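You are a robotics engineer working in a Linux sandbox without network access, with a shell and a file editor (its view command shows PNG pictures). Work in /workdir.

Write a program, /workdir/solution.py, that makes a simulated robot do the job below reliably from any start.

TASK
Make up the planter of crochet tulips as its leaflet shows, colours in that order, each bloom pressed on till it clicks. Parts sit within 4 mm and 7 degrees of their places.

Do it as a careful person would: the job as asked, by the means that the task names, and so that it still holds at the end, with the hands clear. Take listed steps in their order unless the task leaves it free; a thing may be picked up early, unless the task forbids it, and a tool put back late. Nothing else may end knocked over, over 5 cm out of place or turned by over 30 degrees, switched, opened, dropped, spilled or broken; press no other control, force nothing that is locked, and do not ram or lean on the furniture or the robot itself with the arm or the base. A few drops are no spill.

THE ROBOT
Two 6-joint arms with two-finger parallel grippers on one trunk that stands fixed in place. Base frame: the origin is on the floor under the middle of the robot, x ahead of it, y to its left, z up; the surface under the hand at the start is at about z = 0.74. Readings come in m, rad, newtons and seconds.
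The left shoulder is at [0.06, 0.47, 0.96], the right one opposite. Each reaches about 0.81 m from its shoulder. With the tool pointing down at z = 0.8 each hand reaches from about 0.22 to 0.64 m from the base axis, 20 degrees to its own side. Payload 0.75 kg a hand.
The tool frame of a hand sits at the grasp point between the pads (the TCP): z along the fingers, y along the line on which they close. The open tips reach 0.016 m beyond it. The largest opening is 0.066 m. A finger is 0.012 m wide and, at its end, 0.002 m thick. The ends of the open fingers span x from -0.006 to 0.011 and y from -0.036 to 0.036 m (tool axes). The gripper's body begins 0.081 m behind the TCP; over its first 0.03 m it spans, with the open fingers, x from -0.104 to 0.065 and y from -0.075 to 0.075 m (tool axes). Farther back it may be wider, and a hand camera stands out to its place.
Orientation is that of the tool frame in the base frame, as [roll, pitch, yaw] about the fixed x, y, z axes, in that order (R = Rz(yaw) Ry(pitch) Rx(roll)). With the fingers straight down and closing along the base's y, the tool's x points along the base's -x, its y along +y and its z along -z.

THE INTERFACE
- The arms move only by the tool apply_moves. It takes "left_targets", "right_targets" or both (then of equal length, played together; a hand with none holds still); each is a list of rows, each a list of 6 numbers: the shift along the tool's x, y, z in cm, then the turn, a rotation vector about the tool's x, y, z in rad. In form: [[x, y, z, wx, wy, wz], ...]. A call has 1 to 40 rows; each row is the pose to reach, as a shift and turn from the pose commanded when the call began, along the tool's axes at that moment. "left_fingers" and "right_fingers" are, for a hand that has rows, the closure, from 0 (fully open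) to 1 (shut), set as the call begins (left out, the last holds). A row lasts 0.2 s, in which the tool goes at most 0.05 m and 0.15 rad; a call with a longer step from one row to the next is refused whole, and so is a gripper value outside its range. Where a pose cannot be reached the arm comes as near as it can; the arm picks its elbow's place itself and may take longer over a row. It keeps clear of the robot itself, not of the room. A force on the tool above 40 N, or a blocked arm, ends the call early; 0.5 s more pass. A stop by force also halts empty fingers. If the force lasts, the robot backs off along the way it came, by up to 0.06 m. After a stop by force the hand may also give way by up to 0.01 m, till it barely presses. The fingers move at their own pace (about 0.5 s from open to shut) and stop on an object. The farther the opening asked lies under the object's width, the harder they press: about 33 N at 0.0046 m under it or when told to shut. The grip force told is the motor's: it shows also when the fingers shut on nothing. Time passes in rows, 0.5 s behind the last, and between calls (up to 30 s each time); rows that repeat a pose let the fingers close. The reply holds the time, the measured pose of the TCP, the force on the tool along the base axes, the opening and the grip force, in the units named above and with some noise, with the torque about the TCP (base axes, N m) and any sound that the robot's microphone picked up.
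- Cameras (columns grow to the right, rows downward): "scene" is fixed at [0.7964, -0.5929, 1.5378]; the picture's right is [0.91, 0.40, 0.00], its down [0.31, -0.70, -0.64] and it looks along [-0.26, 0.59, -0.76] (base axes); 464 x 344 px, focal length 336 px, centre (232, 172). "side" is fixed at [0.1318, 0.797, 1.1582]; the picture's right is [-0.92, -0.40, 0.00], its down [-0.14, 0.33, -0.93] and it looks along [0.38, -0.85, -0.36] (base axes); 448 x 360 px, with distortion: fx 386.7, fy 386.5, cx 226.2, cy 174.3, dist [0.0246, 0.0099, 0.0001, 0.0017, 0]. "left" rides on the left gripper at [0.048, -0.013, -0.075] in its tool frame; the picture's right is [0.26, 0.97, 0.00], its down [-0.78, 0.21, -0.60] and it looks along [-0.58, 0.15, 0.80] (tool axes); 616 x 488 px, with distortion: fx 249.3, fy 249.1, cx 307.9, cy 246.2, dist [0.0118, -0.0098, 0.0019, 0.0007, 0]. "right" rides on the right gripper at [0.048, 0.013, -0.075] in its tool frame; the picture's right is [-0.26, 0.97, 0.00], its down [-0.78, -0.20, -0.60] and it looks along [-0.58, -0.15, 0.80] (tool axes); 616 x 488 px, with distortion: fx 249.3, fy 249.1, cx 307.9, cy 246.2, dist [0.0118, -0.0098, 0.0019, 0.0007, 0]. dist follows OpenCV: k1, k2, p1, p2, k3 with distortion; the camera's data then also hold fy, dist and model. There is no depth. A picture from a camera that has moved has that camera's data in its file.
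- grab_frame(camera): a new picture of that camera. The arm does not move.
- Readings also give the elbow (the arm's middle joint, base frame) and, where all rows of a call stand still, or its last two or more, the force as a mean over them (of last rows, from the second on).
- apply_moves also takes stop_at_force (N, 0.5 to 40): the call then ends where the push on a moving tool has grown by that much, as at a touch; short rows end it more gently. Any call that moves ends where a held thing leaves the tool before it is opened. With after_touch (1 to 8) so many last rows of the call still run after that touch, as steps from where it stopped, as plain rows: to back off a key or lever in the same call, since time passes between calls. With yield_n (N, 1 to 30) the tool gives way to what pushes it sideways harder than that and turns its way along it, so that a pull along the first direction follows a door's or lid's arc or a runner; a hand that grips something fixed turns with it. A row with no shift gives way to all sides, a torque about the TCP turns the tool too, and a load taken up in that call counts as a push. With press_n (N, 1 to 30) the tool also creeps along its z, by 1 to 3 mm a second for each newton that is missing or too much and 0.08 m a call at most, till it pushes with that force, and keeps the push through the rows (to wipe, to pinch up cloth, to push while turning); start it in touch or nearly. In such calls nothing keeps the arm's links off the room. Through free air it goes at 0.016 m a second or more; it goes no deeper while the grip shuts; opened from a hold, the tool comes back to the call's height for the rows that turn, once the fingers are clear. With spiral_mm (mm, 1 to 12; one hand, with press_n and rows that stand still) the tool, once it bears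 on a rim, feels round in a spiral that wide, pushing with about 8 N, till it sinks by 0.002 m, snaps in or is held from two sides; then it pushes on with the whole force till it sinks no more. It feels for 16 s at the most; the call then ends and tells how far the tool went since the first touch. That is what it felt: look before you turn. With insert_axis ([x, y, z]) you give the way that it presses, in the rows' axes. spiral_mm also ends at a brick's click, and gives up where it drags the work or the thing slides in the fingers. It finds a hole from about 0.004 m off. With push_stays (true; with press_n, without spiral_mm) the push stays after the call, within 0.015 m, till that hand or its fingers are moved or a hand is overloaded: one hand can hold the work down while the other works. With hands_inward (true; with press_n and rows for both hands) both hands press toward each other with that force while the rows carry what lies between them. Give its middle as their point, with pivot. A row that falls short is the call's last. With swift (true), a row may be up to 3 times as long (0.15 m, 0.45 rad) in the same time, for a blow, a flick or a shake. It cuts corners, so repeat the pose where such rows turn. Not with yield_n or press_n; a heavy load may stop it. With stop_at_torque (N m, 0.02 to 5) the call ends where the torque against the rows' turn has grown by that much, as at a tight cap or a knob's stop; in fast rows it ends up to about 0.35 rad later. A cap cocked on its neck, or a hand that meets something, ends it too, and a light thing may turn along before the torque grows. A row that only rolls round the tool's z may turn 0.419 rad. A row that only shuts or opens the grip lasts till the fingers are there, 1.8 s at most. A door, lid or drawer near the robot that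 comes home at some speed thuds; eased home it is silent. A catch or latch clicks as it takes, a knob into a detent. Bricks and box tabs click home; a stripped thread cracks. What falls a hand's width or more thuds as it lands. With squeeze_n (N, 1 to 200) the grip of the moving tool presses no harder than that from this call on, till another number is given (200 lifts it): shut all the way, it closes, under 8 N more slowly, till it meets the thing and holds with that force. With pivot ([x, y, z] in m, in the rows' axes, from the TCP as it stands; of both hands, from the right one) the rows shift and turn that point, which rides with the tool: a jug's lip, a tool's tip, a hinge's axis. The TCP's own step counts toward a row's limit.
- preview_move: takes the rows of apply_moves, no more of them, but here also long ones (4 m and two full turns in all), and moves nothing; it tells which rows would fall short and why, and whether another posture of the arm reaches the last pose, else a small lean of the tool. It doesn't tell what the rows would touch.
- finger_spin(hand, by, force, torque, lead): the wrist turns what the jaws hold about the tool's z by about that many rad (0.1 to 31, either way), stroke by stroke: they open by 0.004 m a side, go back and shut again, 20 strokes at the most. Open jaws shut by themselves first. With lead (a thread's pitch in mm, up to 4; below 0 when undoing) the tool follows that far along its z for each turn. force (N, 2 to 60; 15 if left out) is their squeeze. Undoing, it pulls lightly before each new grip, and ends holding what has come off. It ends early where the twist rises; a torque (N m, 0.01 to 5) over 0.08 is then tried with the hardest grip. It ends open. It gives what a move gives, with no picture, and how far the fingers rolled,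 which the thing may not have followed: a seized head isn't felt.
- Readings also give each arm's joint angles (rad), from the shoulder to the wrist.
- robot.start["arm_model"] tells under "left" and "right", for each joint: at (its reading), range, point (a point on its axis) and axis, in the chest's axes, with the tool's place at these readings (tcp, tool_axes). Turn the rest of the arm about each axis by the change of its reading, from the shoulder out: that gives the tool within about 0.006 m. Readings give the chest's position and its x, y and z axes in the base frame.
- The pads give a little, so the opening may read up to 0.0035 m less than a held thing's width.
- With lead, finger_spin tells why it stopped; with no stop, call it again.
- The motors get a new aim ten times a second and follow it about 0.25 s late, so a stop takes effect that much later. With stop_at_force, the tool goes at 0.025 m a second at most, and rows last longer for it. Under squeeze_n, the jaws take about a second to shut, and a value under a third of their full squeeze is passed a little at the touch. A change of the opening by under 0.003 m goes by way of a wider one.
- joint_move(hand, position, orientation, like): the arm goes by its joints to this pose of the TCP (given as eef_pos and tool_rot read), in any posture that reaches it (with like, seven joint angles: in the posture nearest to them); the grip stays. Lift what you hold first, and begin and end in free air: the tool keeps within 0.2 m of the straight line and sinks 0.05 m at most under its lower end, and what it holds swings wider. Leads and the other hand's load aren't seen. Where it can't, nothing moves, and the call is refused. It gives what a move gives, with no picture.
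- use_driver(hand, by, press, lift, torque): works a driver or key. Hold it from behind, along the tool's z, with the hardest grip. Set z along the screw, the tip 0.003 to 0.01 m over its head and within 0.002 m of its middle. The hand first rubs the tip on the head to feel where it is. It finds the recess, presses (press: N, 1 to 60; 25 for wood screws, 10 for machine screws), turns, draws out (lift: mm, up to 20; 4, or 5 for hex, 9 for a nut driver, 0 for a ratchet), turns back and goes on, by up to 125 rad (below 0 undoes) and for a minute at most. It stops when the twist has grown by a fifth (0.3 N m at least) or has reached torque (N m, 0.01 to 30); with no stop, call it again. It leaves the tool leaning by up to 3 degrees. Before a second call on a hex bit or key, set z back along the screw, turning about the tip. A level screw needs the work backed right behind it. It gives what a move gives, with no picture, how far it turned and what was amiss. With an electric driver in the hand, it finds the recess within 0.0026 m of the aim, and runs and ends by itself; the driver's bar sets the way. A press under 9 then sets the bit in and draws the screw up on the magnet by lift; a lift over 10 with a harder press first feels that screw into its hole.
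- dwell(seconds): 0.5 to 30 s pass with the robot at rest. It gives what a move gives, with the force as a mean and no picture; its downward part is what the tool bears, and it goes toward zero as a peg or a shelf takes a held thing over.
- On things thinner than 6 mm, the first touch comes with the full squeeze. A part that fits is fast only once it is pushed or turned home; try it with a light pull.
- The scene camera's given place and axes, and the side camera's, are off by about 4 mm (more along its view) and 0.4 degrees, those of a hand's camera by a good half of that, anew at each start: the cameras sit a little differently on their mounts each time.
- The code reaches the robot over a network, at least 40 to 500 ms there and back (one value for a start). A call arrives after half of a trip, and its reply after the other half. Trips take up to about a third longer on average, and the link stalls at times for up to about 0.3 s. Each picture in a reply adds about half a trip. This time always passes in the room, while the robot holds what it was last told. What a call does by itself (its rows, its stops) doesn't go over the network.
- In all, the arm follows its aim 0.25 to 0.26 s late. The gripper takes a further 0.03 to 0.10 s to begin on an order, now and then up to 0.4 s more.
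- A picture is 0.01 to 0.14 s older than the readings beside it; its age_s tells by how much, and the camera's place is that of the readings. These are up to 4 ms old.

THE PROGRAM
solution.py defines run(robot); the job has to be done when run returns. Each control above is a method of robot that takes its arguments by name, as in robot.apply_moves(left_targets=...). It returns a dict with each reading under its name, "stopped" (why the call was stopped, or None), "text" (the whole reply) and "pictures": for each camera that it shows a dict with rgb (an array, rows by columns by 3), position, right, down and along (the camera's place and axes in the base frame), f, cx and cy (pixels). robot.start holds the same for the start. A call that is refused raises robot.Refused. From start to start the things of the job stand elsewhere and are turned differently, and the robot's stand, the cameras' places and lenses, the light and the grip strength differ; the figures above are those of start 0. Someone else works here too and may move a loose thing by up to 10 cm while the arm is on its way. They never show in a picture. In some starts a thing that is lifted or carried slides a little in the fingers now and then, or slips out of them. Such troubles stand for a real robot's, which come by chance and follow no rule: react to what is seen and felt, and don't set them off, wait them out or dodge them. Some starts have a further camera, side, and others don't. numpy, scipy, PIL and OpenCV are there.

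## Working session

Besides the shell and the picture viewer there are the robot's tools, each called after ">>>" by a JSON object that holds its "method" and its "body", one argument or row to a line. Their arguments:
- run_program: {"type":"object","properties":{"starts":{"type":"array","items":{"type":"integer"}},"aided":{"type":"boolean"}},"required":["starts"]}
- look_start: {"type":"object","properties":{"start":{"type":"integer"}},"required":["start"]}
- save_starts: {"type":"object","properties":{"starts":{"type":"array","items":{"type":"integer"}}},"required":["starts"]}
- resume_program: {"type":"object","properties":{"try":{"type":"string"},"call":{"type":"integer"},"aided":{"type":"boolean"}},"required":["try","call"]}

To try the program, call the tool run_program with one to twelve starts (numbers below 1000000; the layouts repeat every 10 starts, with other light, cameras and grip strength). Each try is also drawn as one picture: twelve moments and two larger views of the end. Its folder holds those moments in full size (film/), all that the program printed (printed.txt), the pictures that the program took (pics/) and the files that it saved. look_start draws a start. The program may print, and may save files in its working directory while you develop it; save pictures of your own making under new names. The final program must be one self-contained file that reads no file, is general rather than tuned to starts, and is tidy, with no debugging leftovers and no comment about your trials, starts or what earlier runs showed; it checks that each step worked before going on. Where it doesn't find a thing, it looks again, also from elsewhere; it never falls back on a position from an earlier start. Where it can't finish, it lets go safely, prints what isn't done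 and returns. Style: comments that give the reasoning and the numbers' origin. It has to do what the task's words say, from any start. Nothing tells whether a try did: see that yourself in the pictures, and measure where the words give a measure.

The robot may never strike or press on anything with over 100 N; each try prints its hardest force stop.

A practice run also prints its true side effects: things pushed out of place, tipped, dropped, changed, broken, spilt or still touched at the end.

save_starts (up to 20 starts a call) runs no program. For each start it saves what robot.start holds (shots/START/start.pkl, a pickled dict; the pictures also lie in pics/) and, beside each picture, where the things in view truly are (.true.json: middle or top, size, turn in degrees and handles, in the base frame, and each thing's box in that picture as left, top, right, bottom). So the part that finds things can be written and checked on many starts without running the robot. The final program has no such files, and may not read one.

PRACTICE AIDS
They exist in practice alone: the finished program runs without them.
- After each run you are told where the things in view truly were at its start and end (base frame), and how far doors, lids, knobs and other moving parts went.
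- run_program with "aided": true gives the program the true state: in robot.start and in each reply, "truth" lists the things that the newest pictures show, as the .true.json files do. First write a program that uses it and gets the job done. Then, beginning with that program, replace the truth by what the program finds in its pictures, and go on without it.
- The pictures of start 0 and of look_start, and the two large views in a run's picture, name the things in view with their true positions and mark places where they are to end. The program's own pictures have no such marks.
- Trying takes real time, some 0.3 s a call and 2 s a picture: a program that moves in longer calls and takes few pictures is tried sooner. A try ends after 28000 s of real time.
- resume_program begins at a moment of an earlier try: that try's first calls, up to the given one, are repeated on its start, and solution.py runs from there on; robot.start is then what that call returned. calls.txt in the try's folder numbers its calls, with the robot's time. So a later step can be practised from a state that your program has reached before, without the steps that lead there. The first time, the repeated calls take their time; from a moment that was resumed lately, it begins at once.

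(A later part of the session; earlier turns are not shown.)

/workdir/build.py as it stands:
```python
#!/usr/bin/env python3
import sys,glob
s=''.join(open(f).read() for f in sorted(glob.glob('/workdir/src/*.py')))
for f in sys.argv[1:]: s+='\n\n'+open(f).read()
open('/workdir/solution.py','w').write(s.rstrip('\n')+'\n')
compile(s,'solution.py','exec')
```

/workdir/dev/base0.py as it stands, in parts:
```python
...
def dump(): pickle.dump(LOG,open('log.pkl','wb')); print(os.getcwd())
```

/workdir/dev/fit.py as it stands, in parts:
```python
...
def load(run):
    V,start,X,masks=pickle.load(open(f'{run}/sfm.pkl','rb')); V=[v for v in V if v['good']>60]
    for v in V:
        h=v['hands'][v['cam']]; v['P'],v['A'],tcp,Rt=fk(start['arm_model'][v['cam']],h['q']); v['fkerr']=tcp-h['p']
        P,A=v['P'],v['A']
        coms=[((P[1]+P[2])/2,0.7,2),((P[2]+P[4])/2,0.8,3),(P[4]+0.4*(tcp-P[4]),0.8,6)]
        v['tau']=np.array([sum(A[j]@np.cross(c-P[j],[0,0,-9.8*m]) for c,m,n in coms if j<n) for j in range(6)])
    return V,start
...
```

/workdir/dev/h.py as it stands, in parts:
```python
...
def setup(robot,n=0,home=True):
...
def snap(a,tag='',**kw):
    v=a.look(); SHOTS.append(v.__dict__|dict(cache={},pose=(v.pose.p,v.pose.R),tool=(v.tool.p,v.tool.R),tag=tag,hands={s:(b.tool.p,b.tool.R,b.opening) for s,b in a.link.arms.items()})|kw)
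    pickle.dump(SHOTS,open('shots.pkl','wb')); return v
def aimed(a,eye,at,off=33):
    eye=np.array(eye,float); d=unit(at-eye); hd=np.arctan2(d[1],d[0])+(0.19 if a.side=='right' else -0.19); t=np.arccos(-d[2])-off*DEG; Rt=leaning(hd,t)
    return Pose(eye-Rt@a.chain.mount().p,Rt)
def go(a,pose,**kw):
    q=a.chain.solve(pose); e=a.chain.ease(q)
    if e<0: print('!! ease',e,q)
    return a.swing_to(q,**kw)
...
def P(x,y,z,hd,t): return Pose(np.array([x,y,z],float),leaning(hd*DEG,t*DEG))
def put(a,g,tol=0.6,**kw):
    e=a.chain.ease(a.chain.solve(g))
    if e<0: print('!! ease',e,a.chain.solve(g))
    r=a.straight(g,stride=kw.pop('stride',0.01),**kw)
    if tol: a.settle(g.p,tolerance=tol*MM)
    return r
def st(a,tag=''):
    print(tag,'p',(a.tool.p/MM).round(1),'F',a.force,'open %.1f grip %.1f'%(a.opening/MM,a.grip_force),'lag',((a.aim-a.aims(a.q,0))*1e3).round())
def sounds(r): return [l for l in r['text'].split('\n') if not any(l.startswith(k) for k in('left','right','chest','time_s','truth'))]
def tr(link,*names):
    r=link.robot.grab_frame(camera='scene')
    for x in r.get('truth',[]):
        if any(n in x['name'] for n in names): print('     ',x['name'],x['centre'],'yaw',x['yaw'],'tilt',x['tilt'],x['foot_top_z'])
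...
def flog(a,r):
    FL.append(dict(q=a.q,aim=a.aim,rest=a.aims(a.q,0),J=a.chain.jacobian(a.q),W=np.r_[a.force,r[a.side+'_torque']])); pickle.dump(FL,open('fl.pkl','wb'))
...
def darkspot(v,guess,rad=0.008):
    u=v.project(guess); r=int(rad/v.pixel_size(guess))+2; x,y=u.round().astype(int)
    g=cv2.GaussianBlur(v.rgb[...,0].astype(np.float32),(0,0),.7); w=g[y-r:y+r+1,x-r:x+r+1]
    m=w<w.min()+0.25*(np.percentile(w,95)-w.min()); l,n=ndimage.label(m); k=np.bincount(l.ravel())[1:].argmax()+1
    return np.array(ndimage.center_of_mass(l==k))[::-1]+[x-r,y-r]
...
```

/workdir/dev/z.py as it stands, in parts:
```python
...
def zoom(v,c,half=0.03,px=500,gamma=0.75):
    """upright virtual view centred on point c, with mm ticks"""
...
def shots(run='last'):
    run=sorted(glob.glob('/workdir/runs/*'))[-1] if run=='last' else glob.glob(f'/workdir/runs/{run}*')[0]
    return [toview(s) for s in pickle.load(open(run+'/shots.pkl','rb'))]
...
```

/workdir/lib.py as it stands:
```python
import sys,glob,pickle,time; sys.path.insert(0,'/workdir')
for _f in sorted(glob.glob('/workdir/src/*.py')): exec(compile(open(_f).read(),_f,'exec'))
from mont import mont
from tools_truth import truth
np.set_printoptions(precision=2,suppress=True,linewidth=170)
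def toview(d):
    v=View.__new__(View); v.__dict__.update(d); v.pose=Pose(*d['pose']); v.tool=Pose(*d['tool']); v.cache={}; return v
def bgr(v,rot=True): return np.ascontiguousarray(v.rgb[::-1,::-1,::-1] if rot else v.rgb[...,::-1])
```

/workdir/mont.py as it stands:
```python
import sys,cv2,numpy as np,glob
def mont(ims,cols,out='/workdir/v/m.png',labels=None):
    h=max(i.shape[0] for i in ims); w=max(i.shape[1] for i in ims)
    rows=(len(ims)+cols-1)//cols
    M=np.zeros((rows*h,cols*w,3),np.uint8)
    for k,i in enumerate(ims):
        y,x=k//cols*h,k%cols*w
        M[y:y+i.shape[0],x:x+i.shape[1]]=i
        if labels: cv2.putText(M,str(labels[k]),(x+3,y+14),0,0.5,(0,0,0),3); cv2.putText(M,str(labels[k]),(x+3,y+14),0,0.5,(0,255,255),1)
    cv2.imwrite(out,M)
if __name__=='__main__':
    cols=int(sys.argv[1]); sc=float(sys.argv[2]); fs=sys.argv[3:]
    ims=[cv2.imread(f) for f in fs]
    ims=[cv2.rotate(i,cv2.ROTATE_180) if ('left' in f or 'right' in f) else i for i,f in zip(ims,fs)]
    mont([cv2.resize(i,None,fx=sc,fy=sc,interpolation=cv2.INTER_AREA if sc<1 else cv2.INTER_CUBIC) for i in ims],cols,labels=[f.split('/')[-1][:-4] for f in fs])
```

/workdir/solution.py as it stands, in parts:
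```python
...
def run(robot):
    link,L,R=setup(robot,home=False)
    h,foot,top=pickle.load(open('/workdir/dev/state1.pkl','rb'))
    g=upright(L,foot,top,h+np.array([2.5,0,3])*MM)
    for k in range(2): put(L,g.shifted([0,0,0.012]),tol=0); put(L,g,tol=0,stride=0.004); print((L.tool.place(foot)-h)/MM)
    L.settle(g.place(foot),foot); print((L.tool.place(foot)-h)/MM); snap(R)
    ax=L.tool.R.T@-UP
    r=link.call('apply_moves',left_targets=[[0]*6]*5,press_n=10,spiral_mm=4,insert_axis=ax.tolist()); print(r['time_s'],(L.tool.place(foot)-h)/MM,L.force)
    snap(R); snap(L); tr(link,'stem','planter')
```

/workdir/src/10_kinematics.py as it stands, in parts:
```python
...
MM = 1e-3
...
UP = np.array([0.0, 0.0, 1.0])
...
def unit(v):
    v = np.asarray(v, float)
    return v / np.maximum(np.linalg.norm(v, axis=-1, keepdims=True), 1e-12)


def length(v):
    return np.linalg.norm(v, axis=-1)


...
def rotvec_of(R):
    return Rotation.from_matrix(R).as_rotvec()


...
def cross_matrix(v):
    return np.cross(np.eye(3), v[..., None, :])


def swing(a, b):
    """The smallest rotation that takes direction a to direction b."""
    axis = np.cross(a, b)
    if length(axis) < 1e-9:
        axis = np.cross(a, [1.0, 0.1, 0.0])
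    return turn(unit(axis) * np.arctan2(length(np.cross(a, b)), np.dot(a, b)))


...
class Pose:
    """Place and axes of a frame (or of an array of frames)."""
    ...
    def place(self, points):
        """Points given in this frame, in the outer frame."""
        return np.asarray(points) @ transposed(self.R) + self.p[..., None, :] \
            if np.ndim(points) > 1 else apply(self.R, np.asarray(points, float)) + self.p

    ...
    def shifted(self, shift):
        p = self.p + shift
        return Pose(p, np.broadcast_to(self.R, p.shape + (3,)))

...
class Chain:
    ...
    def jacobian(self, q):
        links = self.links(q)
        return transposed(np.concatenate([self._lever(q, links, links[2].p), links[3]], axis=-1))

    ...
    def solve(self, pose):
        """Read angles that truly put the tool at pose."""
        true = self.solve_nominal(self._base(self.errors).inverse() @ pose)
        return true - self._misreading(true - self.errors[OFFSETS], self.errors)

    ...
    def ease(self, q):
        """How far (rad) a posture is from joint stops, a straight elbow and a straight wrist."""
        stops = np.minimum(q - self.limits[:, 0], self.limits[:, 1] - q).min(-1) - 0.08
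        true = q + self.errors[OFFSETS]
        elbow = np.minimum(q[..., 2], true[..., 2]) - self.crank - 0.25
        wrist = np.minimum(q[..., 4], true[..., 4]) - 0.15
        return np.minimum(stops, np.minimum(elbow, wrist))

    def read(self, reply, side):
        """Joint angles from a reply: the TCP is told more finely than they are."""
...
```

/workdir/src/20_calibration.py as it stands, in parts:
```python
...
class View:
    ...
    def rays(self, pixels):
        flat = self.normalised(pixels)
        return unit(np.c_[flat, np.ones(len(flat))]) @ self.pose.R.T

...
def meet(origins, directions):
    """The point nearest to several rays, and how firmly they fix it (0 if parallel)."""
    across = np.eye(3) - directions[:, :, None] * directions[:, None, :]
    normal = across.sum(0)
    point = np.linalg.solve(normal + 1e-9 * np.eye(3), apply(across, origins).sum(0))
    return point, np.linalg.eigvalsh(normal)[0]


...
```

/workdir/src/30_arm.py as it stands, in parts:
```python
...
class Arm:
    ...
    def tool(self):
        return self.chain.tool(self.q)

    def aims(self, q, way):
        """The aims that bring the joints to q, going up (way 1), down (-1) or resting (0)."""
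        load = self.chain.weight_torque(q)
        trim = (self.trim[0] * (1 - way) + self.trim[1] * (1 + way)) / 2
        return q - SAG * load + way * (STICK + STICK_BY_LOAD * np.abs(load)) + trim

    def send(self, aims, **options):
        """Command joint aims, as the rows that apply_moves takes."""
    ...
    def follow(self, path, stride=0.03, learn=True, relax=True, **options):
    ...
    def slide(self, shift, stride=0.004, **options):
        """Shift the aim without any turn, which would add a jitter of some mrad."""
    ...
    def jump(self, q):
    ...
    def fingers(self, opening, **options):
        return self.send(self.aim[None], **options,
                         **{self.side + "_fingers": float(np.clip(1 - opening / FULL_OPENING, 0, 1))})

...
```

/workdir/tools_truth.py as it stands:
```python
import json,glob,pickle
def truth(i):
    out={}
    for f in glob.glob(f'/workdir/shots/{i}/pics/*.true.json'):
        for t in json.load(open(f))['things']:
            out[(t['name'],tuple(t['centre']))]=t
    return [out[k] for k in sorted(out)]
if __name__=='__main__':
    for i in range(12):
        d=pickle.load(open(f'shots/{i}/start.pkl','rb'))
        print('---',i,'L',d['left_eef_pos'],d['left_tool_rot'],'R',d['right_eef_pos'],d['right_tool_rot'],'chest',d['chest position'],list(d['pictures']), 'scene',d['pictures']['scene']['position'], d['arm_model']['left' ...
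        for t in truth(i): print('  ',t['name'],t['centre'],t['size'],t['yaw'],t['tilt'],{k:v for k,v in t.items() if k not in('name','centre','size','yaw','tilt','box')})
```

>>> {"method": "resume_program", "body": {
  "try": "runs/022_start0",
  "call": 103,
  "aided": true
}}

```text
start 0: the program ran to its end; ended at 218 s after 15 calls; force stops 0; side effects: tulip stem1 is still touched; picture: runs/023_start0/film.png
truly, at the start (base frame, m): clay planter middle [0.561, -0.029, 0.763], turned -94.0 degrees; soil pad middle [0.449, -0.032, 0.766], turned -95.0 degrees; tulip stem middle [0.484, 0.173, 0.814], turned -87.0 degrees; leaf pair middle [0.385, 0.372, 0.776], turned 102.0 degrees; tulip stem middle [0.524, 0.174, 0.814], turned -87.0 degrees; leaf pair middle [0.629, 0.311, 0.776], turned 122.0 degrees; tulip stem middle [0.57, 0.175, 0.814], turned -87.0 degrees; leaf pair middle [0.752, 0.285, 0.776], turned -144.0 degrees; tulip stem middle [0.608, 0.178, 0.814], turned -87.0 degrees; leaf pair middle [0.435, 0.265, 0.776], turned -83.0 degrees; tulip stem middle [0.651, 0.177, 0.814], turned -87.0 degrees; leaf pair middle [0.543, 0.359, 0.776], turned -13.0 degrees; crochet toadstool middle [0.364, 0.159, 0.769], turned 75.0 degrees; tulip bloom middle [0.646, -0.225, 0.76], turned 17.0 degrees; tulip bloom middle [0.481, -0.249, 0.76], turned 111.0 degrees; tulip bloom middle [0.545, -0.308, 0.76], turned 111.0 degrees
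truly, at the end (base frame, m): clay planter middle [0.566, -0.024, 0.763], turned -94.0 degrees; soil pad middle [0.567, -0.022, 0.774], turned -94.0 degrees; tulip stem middle [0.586, 0.108, 0.867], turned -71.0 degrees; leaf pair middle [0.385, 0.372, 0.776], turned 102.0 degrees; tulip stem middle [0.522, 0.174, 0.813], turned -90.0 degrees; leaf pair middle [0.629, 0.311, 0.776], turned 122.0 degrees; tulip stem middle [0.57, 0.176, 0.813], turned -87.0 degrees; leaf pair middle [0.752, 0.285, 0.776], turned -144.0 degrees; tulip stem middle [0.607, 0.178, 0.814], turned -87.0 degrees; leaf pair middle [0.435, 0.265, 0.776], turned -83.0 degrees; tulip stem middle [0.649, 0.177, 0.814], turned -87.0 degrees; leaf pair middle [0.543, 0.359, 0.776], turned -13.0 degrees; crochet toadstool middle [0.364, 0.159, 0.769], turned 75.0 degrees; tulip bloom middle [0.646, -0.225, 0.76], turned 17.0 degrees; tulip bloom middle [0.481, -0.249, 0.76], turned 111.0 degrees; tulip bloom middle [0.545, -0.308, 0.76], turned 111.0 degrees
[2.72 0.28 2.7 ]
[ 1.64 -0.62  2.89]
[2.62 1.33 3.04]
   >> apply_moves None ['the left tool went since the first touch: [-0.0033, 0.0084, -0.0026]']
216.4 [5.15 5.06 0.01] [-0.3   0.28  9.28]
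      clay planter [0.566, -0.024, 0.763] yaw -94.0 tilt 0 [0.74, 0.786]
      tulip stem [0.586, 0.108, 0.867] yaw -71.0 tilt 2 [0.8, 0.935]
      tulip stem [0.522, 0.174, 0.813] yaw -90.0 tilt 4 [0.746, 0.881]
      tulip stem [0.57, 0.176, 0.813] yaw -87.0 tilt 3 [0.746, 0.881]
      tulip stem [0.607, 0.178, 0.814] yaw -87.0 tilt 2 [0.746, 0.881]
      tulip stem [0.649, 0.177, 0.814] yaw -87.0 tilt 2 [0.746, 0.881]
```

```bash
cd /workdir && cat > dev/t.py <<'EOF'
exec(open('/workdir/dev/z.py').read())
S=shots(); c=np.array([.5853,.101,.8004])
mont([zoom(s,c,0.02,400) for s in S],4)
EOF
python3 dev/t.py; tail -16 runs/023_start0/calls.txt
```

```text
103 179.7 s grab_frame
104 182.1 s apply_moves
105 184.4 s apply_moves
106 186.4 s apply_moves
107 188.4 s apply_moves
108 189.9 s apply_moves
109 191.7 s apply_moves
110 193.2 s apply_moves
111 194.7 s apply_moves
112 196.2 s apply_moves
113 197.6 s apply_moves
114 198.0 s grab_frame
115 216.4 s apply_moves
116 216.8 s grab_frame
117 217.3 s grab_frame
118 217.8 s grab_frame
```

View /workdir/v/m.png

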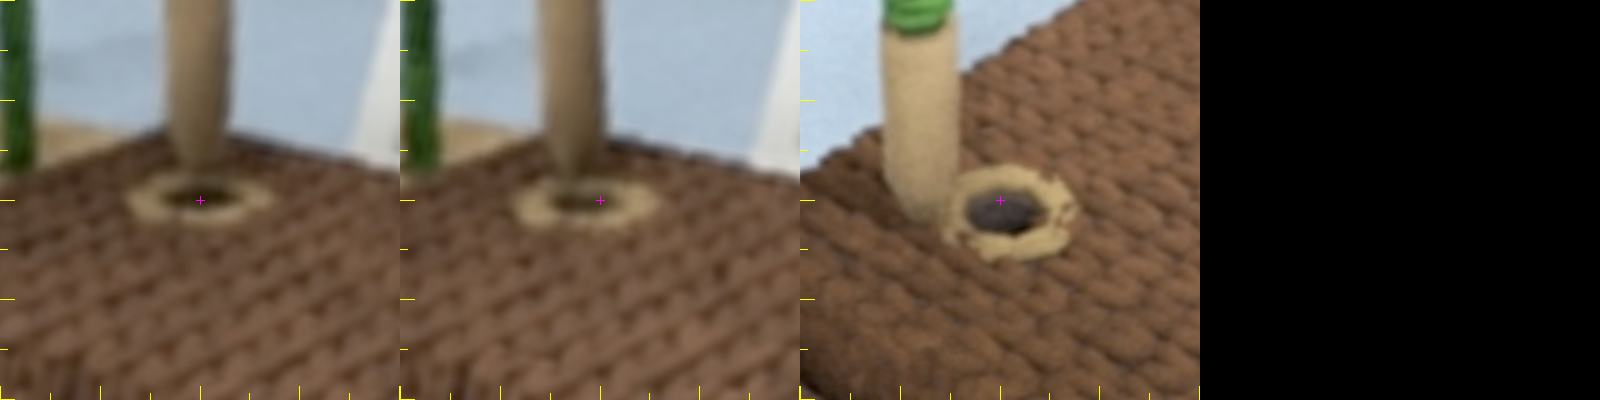

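```bash
cd /workdir
cat > dev/t.py <<'EOF'
exec(open('/workdir/lib.py').read())
for f in ['runs/016_start0/fl.pkl','runs/019_start0/fl.pkl','runs/021_start0/fl.pkl']:
    D=pickle.load(open(f,'rb'))
    T=np.array([d['J'].T@d['W'] for d in D]); lag=np.array([d['aim']-d['rest'] for d in D])*1e3
    print(f,len(D))
    for j in range(6):
        A=np.c_[T[:,j],np.ones(len(T))]; x=np.linalg.lstsq(A,lag[:,j],rcond=None)[0]; print(j,x,'res',np.std(A@x-lag[:,j]).round(2),'range T',np.ptp(T[:,j]).round(2))
d=pickle.load(open('runs/008_start0/out.pkl','rb'))['log']
T=np.array([x['J'].T@x['F'] for x in d]); lag=np.array([x['aim']-x['q'] for x in d])*1e3; tau=np.array([x['tau'] for x in d])
for j in range(6):
    A=np.c_[T[:,j],tau[:,j],np.ones(len(T))]; x=np.linalg.lstsq(A,lag[:,j],rcond=None)[0]; print(j,x,'res',np.std(A@x-lag[:,j]).round(2),'range T',np.ptp(T[:,j]).round(2))
EOF
python3 dev/t.py
```

```text
runs/016_start0/fl.pkl 8
0 [1.37 2.75] res 1.04 range T 2.13
1 [-5.22  0.19] res 4.41 range T 12.35
2 [-2.11  5.61] res 3.28 range T 3.35
3 [-16.02   2.66] res 1.87 range T 1.32
4 [-4.13 -9.79] res 2.85 range T 4.55
5 [-35.17  -4.05] res 0.86 range T 0.27
runs/019_start0/fl.pkl 14
0 [ 0.23 -4.47] res 0.41 range T 1.07
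1 [-4.58  5.33] res 2.35 range T 8.72
2 [-3.66 -3.42] res 2.43 range T 5.42
3 [-39.96   0.59] res 2.7 range T 0.45
4 [-9.9 -2.1] res 2.0 range T 1.22
5 [24.83 -6.77] res 4.65 range T 0.08
runs/021_start0/fl.pkl 21
0 [-4.03 -0.5 ] res 3.93 range T 2.51
1 [-2.65 10.14] res 4.77 range T 6.28
2 [-5.25 -5.86] res 2.51 range T 6.76
3 [-12.13   2.09] res 3.22 range T 0.67
4 [-2.36  7.52] res 3.18 range T 2.12
5 [-55.65  -1.  ] res 3.22 range T 0.09
0 [-1.8   0.   -0.29] res 3.72 range T 2.57
1 [-2.39 -2.58 -2.24] res 9.19 range T 3.79
2 [ -2.18   0.68 -12.02] res 5.3 range T 6.86
3 [ -1.1  -18.04   0.01] res 3.24 range T 1.04
4 [ -0.6  -16.46   0.18] res 3.29 range T 5.92
5 [-62.67   0.     0.11] res 4.04 range T 0.28
```

```bash
cd /workdir && cat >> dev/h.py <<'EOF'
GIVE=np.array([3.0,4.0,3.7,16,11,40])*1e-3
def upright(a,foot,top,at):
    R=swing(unit(a.tool.R@(top-foot)),UP)@a.tool.R
    return Pose(at-R@foot,R)
def bob(a,g,point,tol=0.5*MM,n=12,verbose=True):
    bias=np.zeros(3); out=[]
    for k in range(n):
        gg=g.shifted(bias)
        a.follow(a.chain.solve(gg.shifted(np.outer([8,4,0],UP)*MM)),stride=0.004,relax=False,learn=k==0)
        m=g.place(point)-a.tool.place(point); out.append((m/MM).round(1).tolist())
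        if length(m[:2])<tol and abs(m[2])<1.3*MM: break
        if k: bias+=0.5*m
    if verbose: print('bob',out)
def press(a,g,point,depth,limit,step=2*MM,n=40,verbose=True,gain=0.5,stop=None):
    """g: tool pose with the point at the mouth"""
    mouth=g.place(point); z=a.tool.place(point)[2]; corr=np.zeros(3)
    base=a.aim-a.aims(a.chain.solve(a.tool),0); x0=a.tool
    for k in range(n):
        p=a.tool.place(point); z-=step
        J=a.chain.jacobian(a.q); Jp=J[:3]-cross_matrix(a.tool.R@point)@J[3:]
        C=(Jp*GIVE)@Jp.T; owed=max(p[2]-z-step,0); F=owed/C[2,2]
        if F>limit or mouth[2]-p[2]>depth: break
        corr[:2]+=gain*(mouth-p)[:2]*(k>0)
        q=a.chain.solve(x0.shifted(corr+[0,0,z+owed-x0.place(point)[2]]))
        aim=a.aims(q,0)+base-GIVE*Jp[2]*F
        r=a.send(np.array([(a.aim+aim)/2,aim,aim])); flog(a,r)
        if verbose: print('  p',k,((a.tool.place(point)-mouth)/MM).round(1),'F %.1f'%F,a.force.round(1),(rotvec_of(a.tool.R@g.R.T)*1e3).round())
        if sounds(r) and stop: break
EOF
cat > dev/e10.py <<'EOF'
def run(robot):
    link,L,R=setup(robot,home=False)
    h,foot,top=pickle.load(open('/workdir/dev/state1.pkl','rb'))
    g=upright(L,foot,top,h); put(L,g.shifted([0,0,0.012]),tol=0)
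    bob(L,g.shifted([0,0,2.5*MM]),foot); snap(R)
    L.slide(np.array([0,0,-6*MM]),stride=0.002); print((L.tool.place(foot)-h)/MM,L.force); snap(R)
    press(L,g,foot,45*MM,20,step=3*MM); snap(R); snap(L); tr(link,'stem','planter')
EOF
./build.py dev/h.py dev/e10.py
```

```text
(no output)
```

>>> {"method": "resume_program", "body": {
  "try": "runs/022_start0",
  "call": 103,
  "aided": true
}}

```text
start 0: the program ran to its end; ended at 219 s after 27 calls; force stops 0; side effects: tulip stem1 is still touched; tulip stem2 is still touched; picture: runs/024_start0/film.png
truly, at the start (base frame, m): clay planter middle [0.561, -0.029, 0.763], turned -94.0 degrees; soil pad middle [0.449, -0.032, 0.766], turned -95.0 degrees; tulip stem middle [0.484, 0.173, 0.814], turned -87.0 degrees; leaf pair middle [0.385, 0.372, 0.776], turned 102.0 degrees; tulip stem middle [0.524, 0.174, 0.814], turned -87.0 degrees; leaf pair middle [0.629, 0.311, 0.776], turned 122.0 degrees; tulip stem middle [0.57, 0.175, 0.814], turned -87.0 degrees; leaf pair middle [0.752, 0.285, 0.776], turned -144.0 degrees; tulip stem middle [0.608, 0.178, 0.814], turned -87.0 degrees; leaf pair middle [0.435, 0.265, 0.776], turned -83.0 degrees; tulip stem middle [0.651, 0.177, 0.814], turned -87.0 degrees; leaf pair middle [0.543, 0.359, 0.776], turned -13.0 degrees; crochet toadstool middle [0.364, 0.159, 0.769], turned 75.0 degrees; tulip bloom middle [0.646, -0.225, 0.76], turned 17.0 degrees; tulip bloom middle [0.481, -0.249, 0.76], turned 111.0 degrees; tulip bloom middle [0.545, -0.308, 0.76], turned 111.0 degrees
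truly, at the end (base frame, m): clay planter middle [0.566, -0.024, 0.763], turned -94.0 degrees; soil pad middle [0.567, -0.023, 0.774], turned -95.0 degrees; tulip stem middle [0.583, 0.103, 0.871], turned -73.0 degrees; leaf pair middle [0.385, 0.372, 0.776], turned 102.0 degrees; tulip stem middle [0.522, 0.176, 0.813], turned -87.0 degrees; leaf pair middle [0.629, 0.311, 0.776], turned 122.0 degrees; tulip stem middle [0.57, 0.173, 0.813], turned -87.0 degrees; leaf pair middle [0.752, 0.285, 0.776], turned -144.0 degrees; tulip stem middle [0.607, 0.178, 0.814], turned -87.0 degrees; leaf pair middle [0.435, 0.265, 0.776], turned -83.0 degrees; tulip stem middle [0.649, 0.177, 0.813], turned -87.0 degrees; leaf pair middle [0.543, 0.359, 0.776], turned -13.0 degrees; crochet toadstool middle [0.364, 0.159, 0.769], turned 75.0 degrees; tulip bloom middle [0.646, -0.225, 0.76], turned 17.0 degrees; tulip bloom middle [0.481, -0.249, 0.76], turned 111.0 degrees; tulip bloom middle [0.545, -0.308, 0.76], turned 111.0 degrees
bob [[-2.2, 1.2, -2.3], [-1.3, 0.4, -1.7], [-0.5, 0.6, -1.4], [-0.2, -0.5, -1.1]]
[ 2.24 -1.38  4.78] [-2.3  1.1 12.4]
  p 0 [ 3.3 -1.9  5. ] F 0.0 [-1.1  1.5 14.3] [-17. -12.  10.]
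  p 1 [ 3.8 -2.7  5.8] F 1.4 [ 3.4 -1.8 15. ] [-21. -18.   9.]
  p 2 [-0.6 -1.   4.8] F 3.0 [ 1.9 -0.7 16.5] [-19. -11.  -0.]
  p 3 [-0.3 -1.1  5. ] F 3.9 [ 3.5 -0.5 18. ] [-21. -11.   2.]
  p 4 [0.8 0.3 4.9] F 5.3 [ 0.3 -0.8 20.6] [-17. -15.   1.]
  p 5 [-0.5  0.3  4.7] F 6.5 [-1.   0.8 21.7] [-19. -12.  -1.]
  p 6 [-0.3  1.5  4. ] F 7.7 [-2.4  1.4 23.6] [-15. -10.   3.]
  p 7 [-0.   1.5  4.1] F 8.8 [-2.   1.1 24.8] [-15. -11.   3.]
  p 8 [-0.2  1.5  3.9] F 10.1 [-4.7  3.6 26.5] [-16.  -9.   7.]
  p 9 [-0.5  1.6  3.4] F 11.3 [-2.3  1.5 26.7] [-12.  -6.   5.]
  p 10 [0.1 1.1 3.7] F 12.4 [-6.7  4.1 29.3] [-15.  -8.   8.]
  p 11 [-0.4  1.1  3.6] F 13.8 [-8.6  6.1 29.2] [-13.  -4.   8.]
  p 12 [-0.1  0.5  3.7] F 15.0 [-4.3  3.7 31.6] [-17.  -3.  10.]
  p 13 [-0.8  0.8  3.2] F 16.4 [-6.7  4.7 33.2] [-13.  -2.   4.]
  p 14 [-0.2  0.1  3.7] F 17.5 [-4.2  3.7 34.7] [-17.  -3.   6.]
  p 15 [-0.1  0.6  3.4] F 19.0 [-4.7  4.2 36.9] [-13.  -5.   2.]
      clay planter [0.566, -0.024, 0.763] yaw -94.0 tilt 0 [0.74, 0.786]
      tulip stem [0.583, 0.103, 0.871] yaw -73.0 tilt 1 [0.803, 0.939]
      tulip stem [0.522, 0.176, 0.813] yaw -87.0 tilt 4 [0.746, 0.881]
      tulip stem [0.57, 0.173, 0.813] yaw -87.0 tilt 3 [0.746, 0.881]
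      tulip stem [0.607, 0.178, 0.814] yaw -87.0 tilt 2 [0.746, 0.881]
      tulip stem [0.649, 0.177, 0.813] yaw -87.0 tilt 2 [0.746, 0.881]
```

```bash
cd /workdir && cat > dev/t.py <<'EOF'
exec(open('/workdir/dev/z.py').read())
S=shots(); c=np.array([.5853,.101,.8004])
mont([zoom(s,c,0.02,400) for s in S],4)
EOF
python3 dev/t.py
```

```text
(no output)
```

View /workdir/v/m.png

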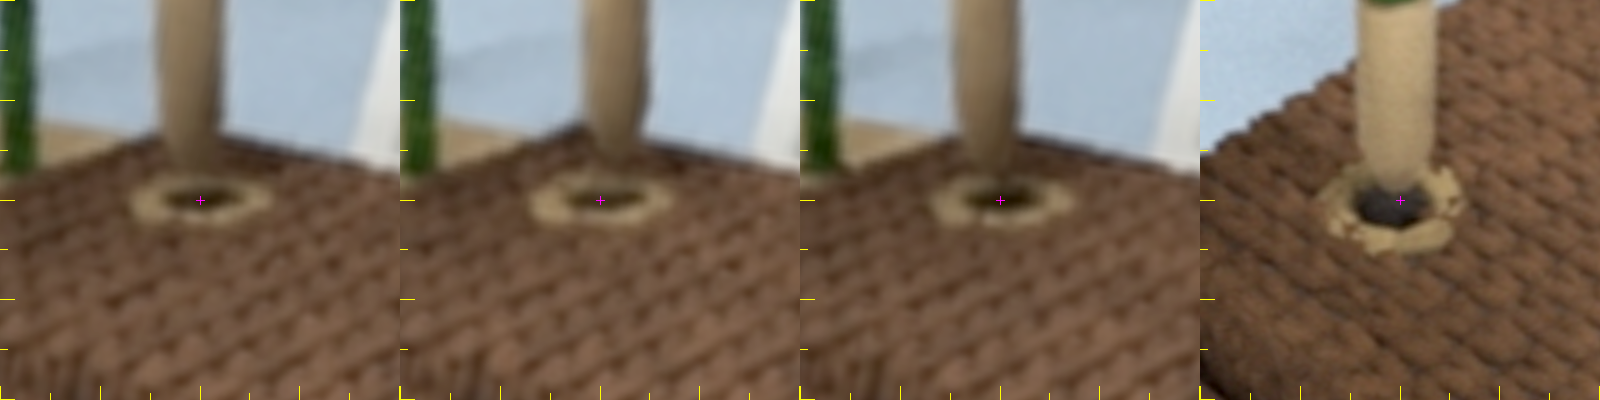

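```bash
cd /workdir
cat > dev/e10.py <<'EOF'
def run(robot):
    link,L,R=setup(robot,home=False)
    h,foot,top=pickle.load(open('/workdir/dev/state1.pkl','rb'))
    h=np.array([.5772,.0012,.8005])
    put(L,L.tool.shifted([0,0,0.02]),tol=0)
    go(R,aimed(R,h+[-0.15,-0.10,0.08],h,30))
    g=upright(L,foot,top,h); put(L,g.shifted([0,0,0.03]),tol=0); put(L,g.shifted([0,0,0.012]),tol=0)
    a,b=snap(L),snap(R); h=meet(np.array([a.pose.p,b.pose.p]),np.array([v.rays([darkspot(v,h,0.006)])[0] for v in (a,b)]))[0]; print(h/MM)
    pickle.dump((h,foot,top),open('/workdir/dev/state2.pkl','wb'))
    g=upright(L,foot,top,h)
    bob(L,g.shifted([0,0,2.5*MM]),foot); snap(R)
    L.slide(np.array([0,0,-6*MM]),stride=0.002); print((L.tool.place(foot)-h)/MM,L.force); snap(R)
    press(L,g,foot,45*MM,16,step=3*MM); snap(R); snap(L); tr(link,'stem','planter')
EOF
./build.py dev/h.py dev/e10.py
```

```text
(no output)
```

>>> {"method": "resume_program", "body": {
  "try": "runs/022_start0",
  "call": 103,
  "aided": true
}}

```text
start 0: the program ran to its end; ended at 249 s after 44 calls; force stops 0; side effects: tulip stem1 is still touched; picture: runs/025_start0/film.png
truly, at the start (base frame, m): clay planter middle [0.561, -0.029, 0.763], turned -94.0 degrees; soil pad middle [0.449, -0.032, 0.766], turned -95.0 degrees; tulip stem middle [0.484, 0.173, 0.814], turned -87.0 degrees; leaf pair middle [0.385, 0.372, 0.776], turned 102.0 degrees; tulip stem middle [0.524, 0.174, 0.814], turned -87.0 degrees; leaf pair middle [0.629, 0.311, 0.776], turned 122.0 degrees; tulip stem middle [0.57, 0.175, 0.814], turned -87.0 degrees; leaf pair middle [0.752, 0.285, 0.776], turned -144.0 degrees; tulip stem middle [0.608, 0.178, 0.814], turned -87.0 degrees; leaf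 pair middle [0.435, 0.265, 0.776], turned -83.0 degrees; tulip stem middle [0.651, 0.177, 0.814], turned -87.0 degrees; leaf pair middle [0.543, 0.359, 0.776], turned -13.0 degrees; crochet toadstool middle [0.364, 0.159, 0.769], turned 75.0 degrees; tulip bloom middle [0.646, -0.225, 0.76], turned 17.0 degrees; tulip bloom middle [0.481, -0.249, 0.76], turned 111.0 degrees; tulip bloom middle [0.545, -0.308, 0.76], turned 111.0 degrees
truly, at the end (base frame, m): clay planter middle [0.566, -0.023, 0.763], turned -94.0 degrees; soil pad middle [0.565, -0.022, 0.774], turned -94.0 degrees; tulip stem middle [0.574, 0.003, 0.831], turned -73.0 degrees; leaf pair middle [0.385, 0.372, 0.776], turned 102.0 degrees; tulip stem middle [0.523, 0.176, 0.813], turned -87.0 degrees; leaf pair middle [0.629, 0.311, 0.776], turned 122.0 degrees; tulip stem middle [0.57, 0.173, 0.813], turned -87.0 degrees; leaf pair middle [0.752, 0.285, 0.776], turned -144.0 degrees; tulip stem middle [0.607, 0.178, 0.814], turned -87.0 degrees; leaf pair middle [0.435, 0.265, 0.776], turned -83.0 degrees; tulip stem middle [0.649, 0.177, 0.814], turned -87.0 degrees; leaf pair middle [0.543, 0.359, 0.776], turned -13.0 degrees; crochet toadstool middle [0.364, 0.159, 0.769], turned 75.0 degrees; tulip bloom middle [0.646, -0.225, 0.76], turned 17.0 degrees; tulip bloom middle [0.481, -0.249, 0.76], turned 111.0 degrees; tulip bloom middle [0.545, -0.308, 0.76], turned 111.0 degrees
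[577.09   1.71 800.24]
bob [[-0.3, -0.4, 0.7], [0.7, 2.1, -1.5], [-0.9, -0.4, 0.1], [1.4, 1.2, -0.8], [-0.1, -3.1, 1.6], [0.3, 0.2, -0.8]]
[ 0.43 -0.19 -1.85] [ 1.  -0.9  3. ]
  p 0 [-0.  -0.2 -6.6] F 0.0 [-2.6  2.   3.4] [ 1. -0.  0.]
  p 1 [-0.4 -0.2 -9.8] F 0.0 [-4.8  3.1  2.3] [ 4.  0. -3.]
  p 2 [ -0.2   0.  -11.6] F 0.0 [-1.   0.8  3. ] [ 4.  0. -3.]
  p 3 [ -0.3  -0.2 -15.1] F 0.0 [-0.9  0.4  2. ] [ 4.  1. -3.]
  p 4 [  0.   -0.5 -17.6] F 0.0 [-1.1  0.6  3. ] [ 2.  1. -2.]
  p 5 [  0.1  -0.5 -20.1] F 0.0 [-1.  -0.6  2.9] [ 2.  1. -2.]
  p 6 [ -0.2  -0.1 -25.1] F 0.0 [-2.1  1.8  2.8] [ 4.  3. -2.]
  p 7 [ -0.1  -0.2 -27.4] F 0.0 [-2.1  1.5  2.8] [ 4.  2. -4.]
  p 8 [  0.4  -0.3 -30.5] F 0.0 [-0.5  1.1  3.3] [ 4.  1. -3.]
  p 9 [  0.6  -0.9 -31.9] F 0.0 [ 1.2 -1.   3.6] [-1. -1. -4.]
  p 10 [  0.   -0.3 -35. ] F 0.0 [-1.  -0.1  3.5] [-1. -1. -5.]
  p 11 [  0.6  -0.9 -35.1] F 0.0 [ 3.  -2.8  5.6] [-6. -4. -3.]
  p 12 [  1.6  -1.8 -35.3] F 1.0 [ 3.5 -2.4  8. ] [-14.  -9.  -2.]
  p 13 [  1.6  -1.7 -35.2] F 2.0 [ 4.1 -4.1  6.5] [-11. -11.  -0.]
  p 14 [  1.5  -1.7 -35.3] F 3.1 [ 7.6 -5.6  7.3] [-15. -13.   4.]
  p 15 [  1.2  -1.6 -35.1] F 4.2 [ 9.9 -7.3  6.7] [-17. -18.   1.]
  p 16 [  0.3  -0.5 -35.2] F 5.4 [10.7 -7.8  7.3] [-16. -16.  -2.]
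  p 17 [  0.2   0.2 -35.3] F 6.4 [ 8.  -6.4  7.9] [-13. -16.   5.]
  p 18 [ -0.2   0.1 -35.2] F 7.5 [ 7.6 -7.5  7.5] [-14. -15.   3.]
  p 19 [ -0.3   0.1 -35.3] F 8.6 [ 8.4 -8.1  9.7] [-14. -14.   2.]
  p 20 [ -0.4   0.  -35.4] F 9.7 [ 6.2 -5.4 12.3] [-16. -14.   2.]
  p 21 [ -0.3   0.1 -35.4] F 10.8 [ 6.4 -5.8 11.8] [-14. -13.   3.]
  p 22 [ -0.5   0.3 -35.5] F 11.8 [-0.6 -1.  13. ] [-13. -12.   4.]
  p 23 [ -0.5   0.2 -35.5] F 12.9 [ 7.8 -7.2 14.6] [-13. -12.   4.]
  p 24 [ -0.3   0.3 -35.5] F 14.0 [ 0.6 -1.9 15.6] [-14. -12.   4.]
  p 25 [ -0.5   0.3 -35.5] F 15.1 [-4.8  2.4 17.8] [-12. -12.   0.]
      clay planter [0.566, -0.023, 0.763] yaw -94.0 tilt 0 [0.74, 0.786]
      tulip stem [0.574, 0.003, 0.831] yaw -73.0 tilt 1 [0.764, 0.899]
      tulip stem [0.523, 0.176, 0.813] yaw -87.0 tilt 3 [0.746, 0.881]
      tulip stem [0.57, 0.173, 0.813] yaw -87.0 tilt 3 [0.746, 0.881]
      tulip stem [0.607, 0.178, 0.814] yaw -87.0 tilt 2 [0.746, 0.881]
      tulip stem [0.649, 0.177, 0.814] yaw -87.0 tilt 2 [0.746, 0.881]
```

```bash
cd /workdir && cat > dev/t.py <<'EOF'
exec(open('/workdir/dev/z.py').read())
S=shots(); c=np.array([.5772,.0012,.8005])
mont([zoom(s,c,0.025,300) for s in S],6)
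EOF
python3 dev/t.py
```

```text
(no output)
```

View /workdir/v/m.png

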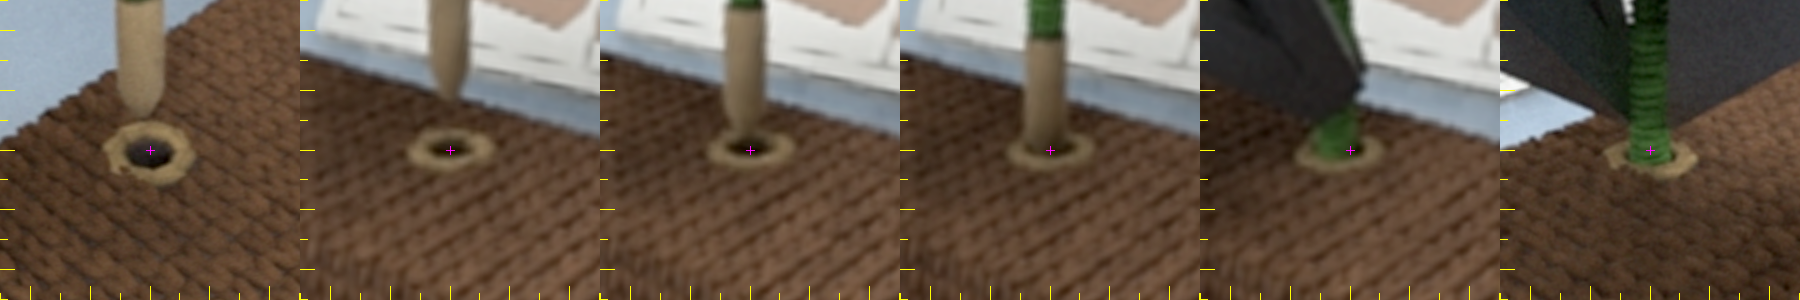

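```bash
cd /workdir; tail -1 runs/025_start0/calls.txt
cat > dev/e10.py <<'EOF'
def run(robot):
    link,L,R=setup(robot,home=False)
    L.aim=L.aim+GIVE*(-L.chain.jacobian(L.q)[2])*15
    L.send(L.aims(L.q,0)[None]); st(L); L.fingers(0.02); tr(link,'stem')
    put(L,L.tool.shifted(-0.05*L.tool.R[:,2]),tol=0); snap(L); snap(R); tr(link,'stem'); L.fingers(0.066)
    go(L,P(0.42,0.25,1.02,0,20))
    c=np.array([0.435,0.265,0.765])
    for e in ([-0.09,0.0,0.07],[-0.03,0.0,0.12],[-0.02,0.10,0.09]):
        go(L,P(0.42,0.25,1.0,0,20)); g=aimed(L,c+e,c,15); print(g.p)
        if L.chain.ease(L.chain.solve(g))>0: go(L,g.shifted([0,0,0.07])); put(L,g,tol=0); snap(L,'leaf'); put(L,g.shifted([0,0,0.07]),tol=0)
    go(L,P(0.42,0.25,1.0,0,20))
EOF
python3 - <<'EOF'
exec(open('/workdir/lib.py').read())
import os
for r in ('004','005'):
    d=glob.glob(f'/workdir/runs/{r}*')[0]; fs=sorted(f for f in glob.glob(d+'/pics/*.png') if '000_' not in f); print(r,len(fs))
fs=sorted(f for f in glob.glob('/workdir/runs/005_start0/pics/*.png') if '000_' not in f)
mont([cv2.resize(cv2.imread(f)[::-1,::-1],None,fx=.6,fy=.6,interpolation=cv2.INTER_AREA) for f in fs],5,labels=[f[-13:] for f in fs])
EOF
```

```text
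147 248.6 s grab_frame
004 7
005 14
```

View /workdir/v/m.png

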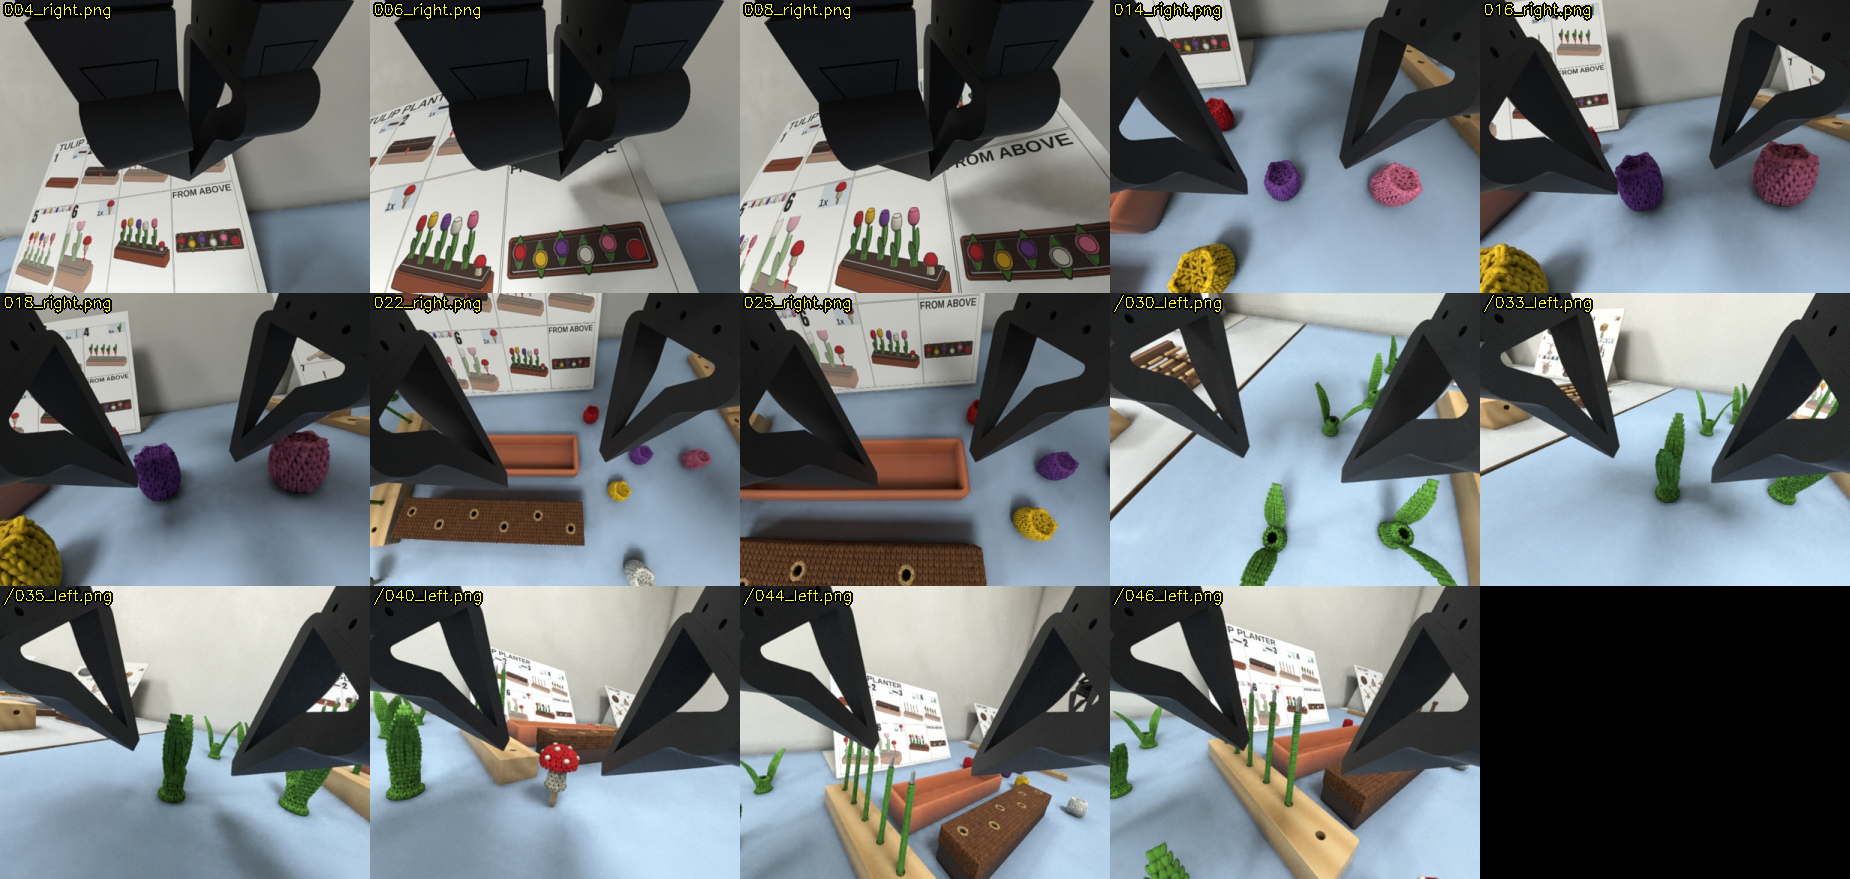

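```bash
cd /workdir && cat > dev/e10.py <<'EOF'
def run(robot):
    link,L,R=setup(robot,home=False)
    L.aim=L.aim+GIVE*(-L.chain.jacobian(L.q)[2])*15
    L.send(L.aims(L.q,0)[None]); st(L); L.fingers(0.02); tr(link,'stem')
    put(L,L.tool.shifted(-0.04*L.tool.R[:,2]+[0,0,0.02]),tol=0); snap(L); snap(R); put(L,L.tool.shifted([0,0,0.10]),tol=0)
    go(R,P(0.33,-0.25,1.0,20,30))
    L.jump(L.chain.solve(P(0.40,0.30,1.0,-60,30))); L.fingers(0.04)
    g=P(0.435,0.265,0.754,7,40); g=g.shifted(-g.R@np.array([2,0,7])*MM)
    go(L,g.shifted([0,0,0.15])); put(L,g.shifted([0,0,0.08]),tol=0); snap(L,'above'); put(L,g); snap(L,'at')
    L.fingers(0,squeeze_n=20); st(L,'grip'); snap(L,'grip'); tr(link,'leaf')
    put(L,g.shifted([0,0,0.2]),tol=0); c=np.array([0.40,0.05,0.98])
    for hd,t,e in ((0,40,[0,-0.15,0.0]),(-30,40,[0,-0.15,-0.05]),(-75,40,[0,-0.15,0.0]),(-45,85,[0.0,-0.15,-0.05]),(-45,10,[0,-0.14,0.08])):
        g=P(*c,hd,t); go(L,g); gg=aimed(R,c+e,c+[0,0,0.015],5); print(gg.p); go(R,gg); snap(R,f'{hd} {t}')
    snap(L); tr(link,'leaf','stem')
EOF
./build.py dev/h.py dev/e10.py
```

```text
(no output)
```

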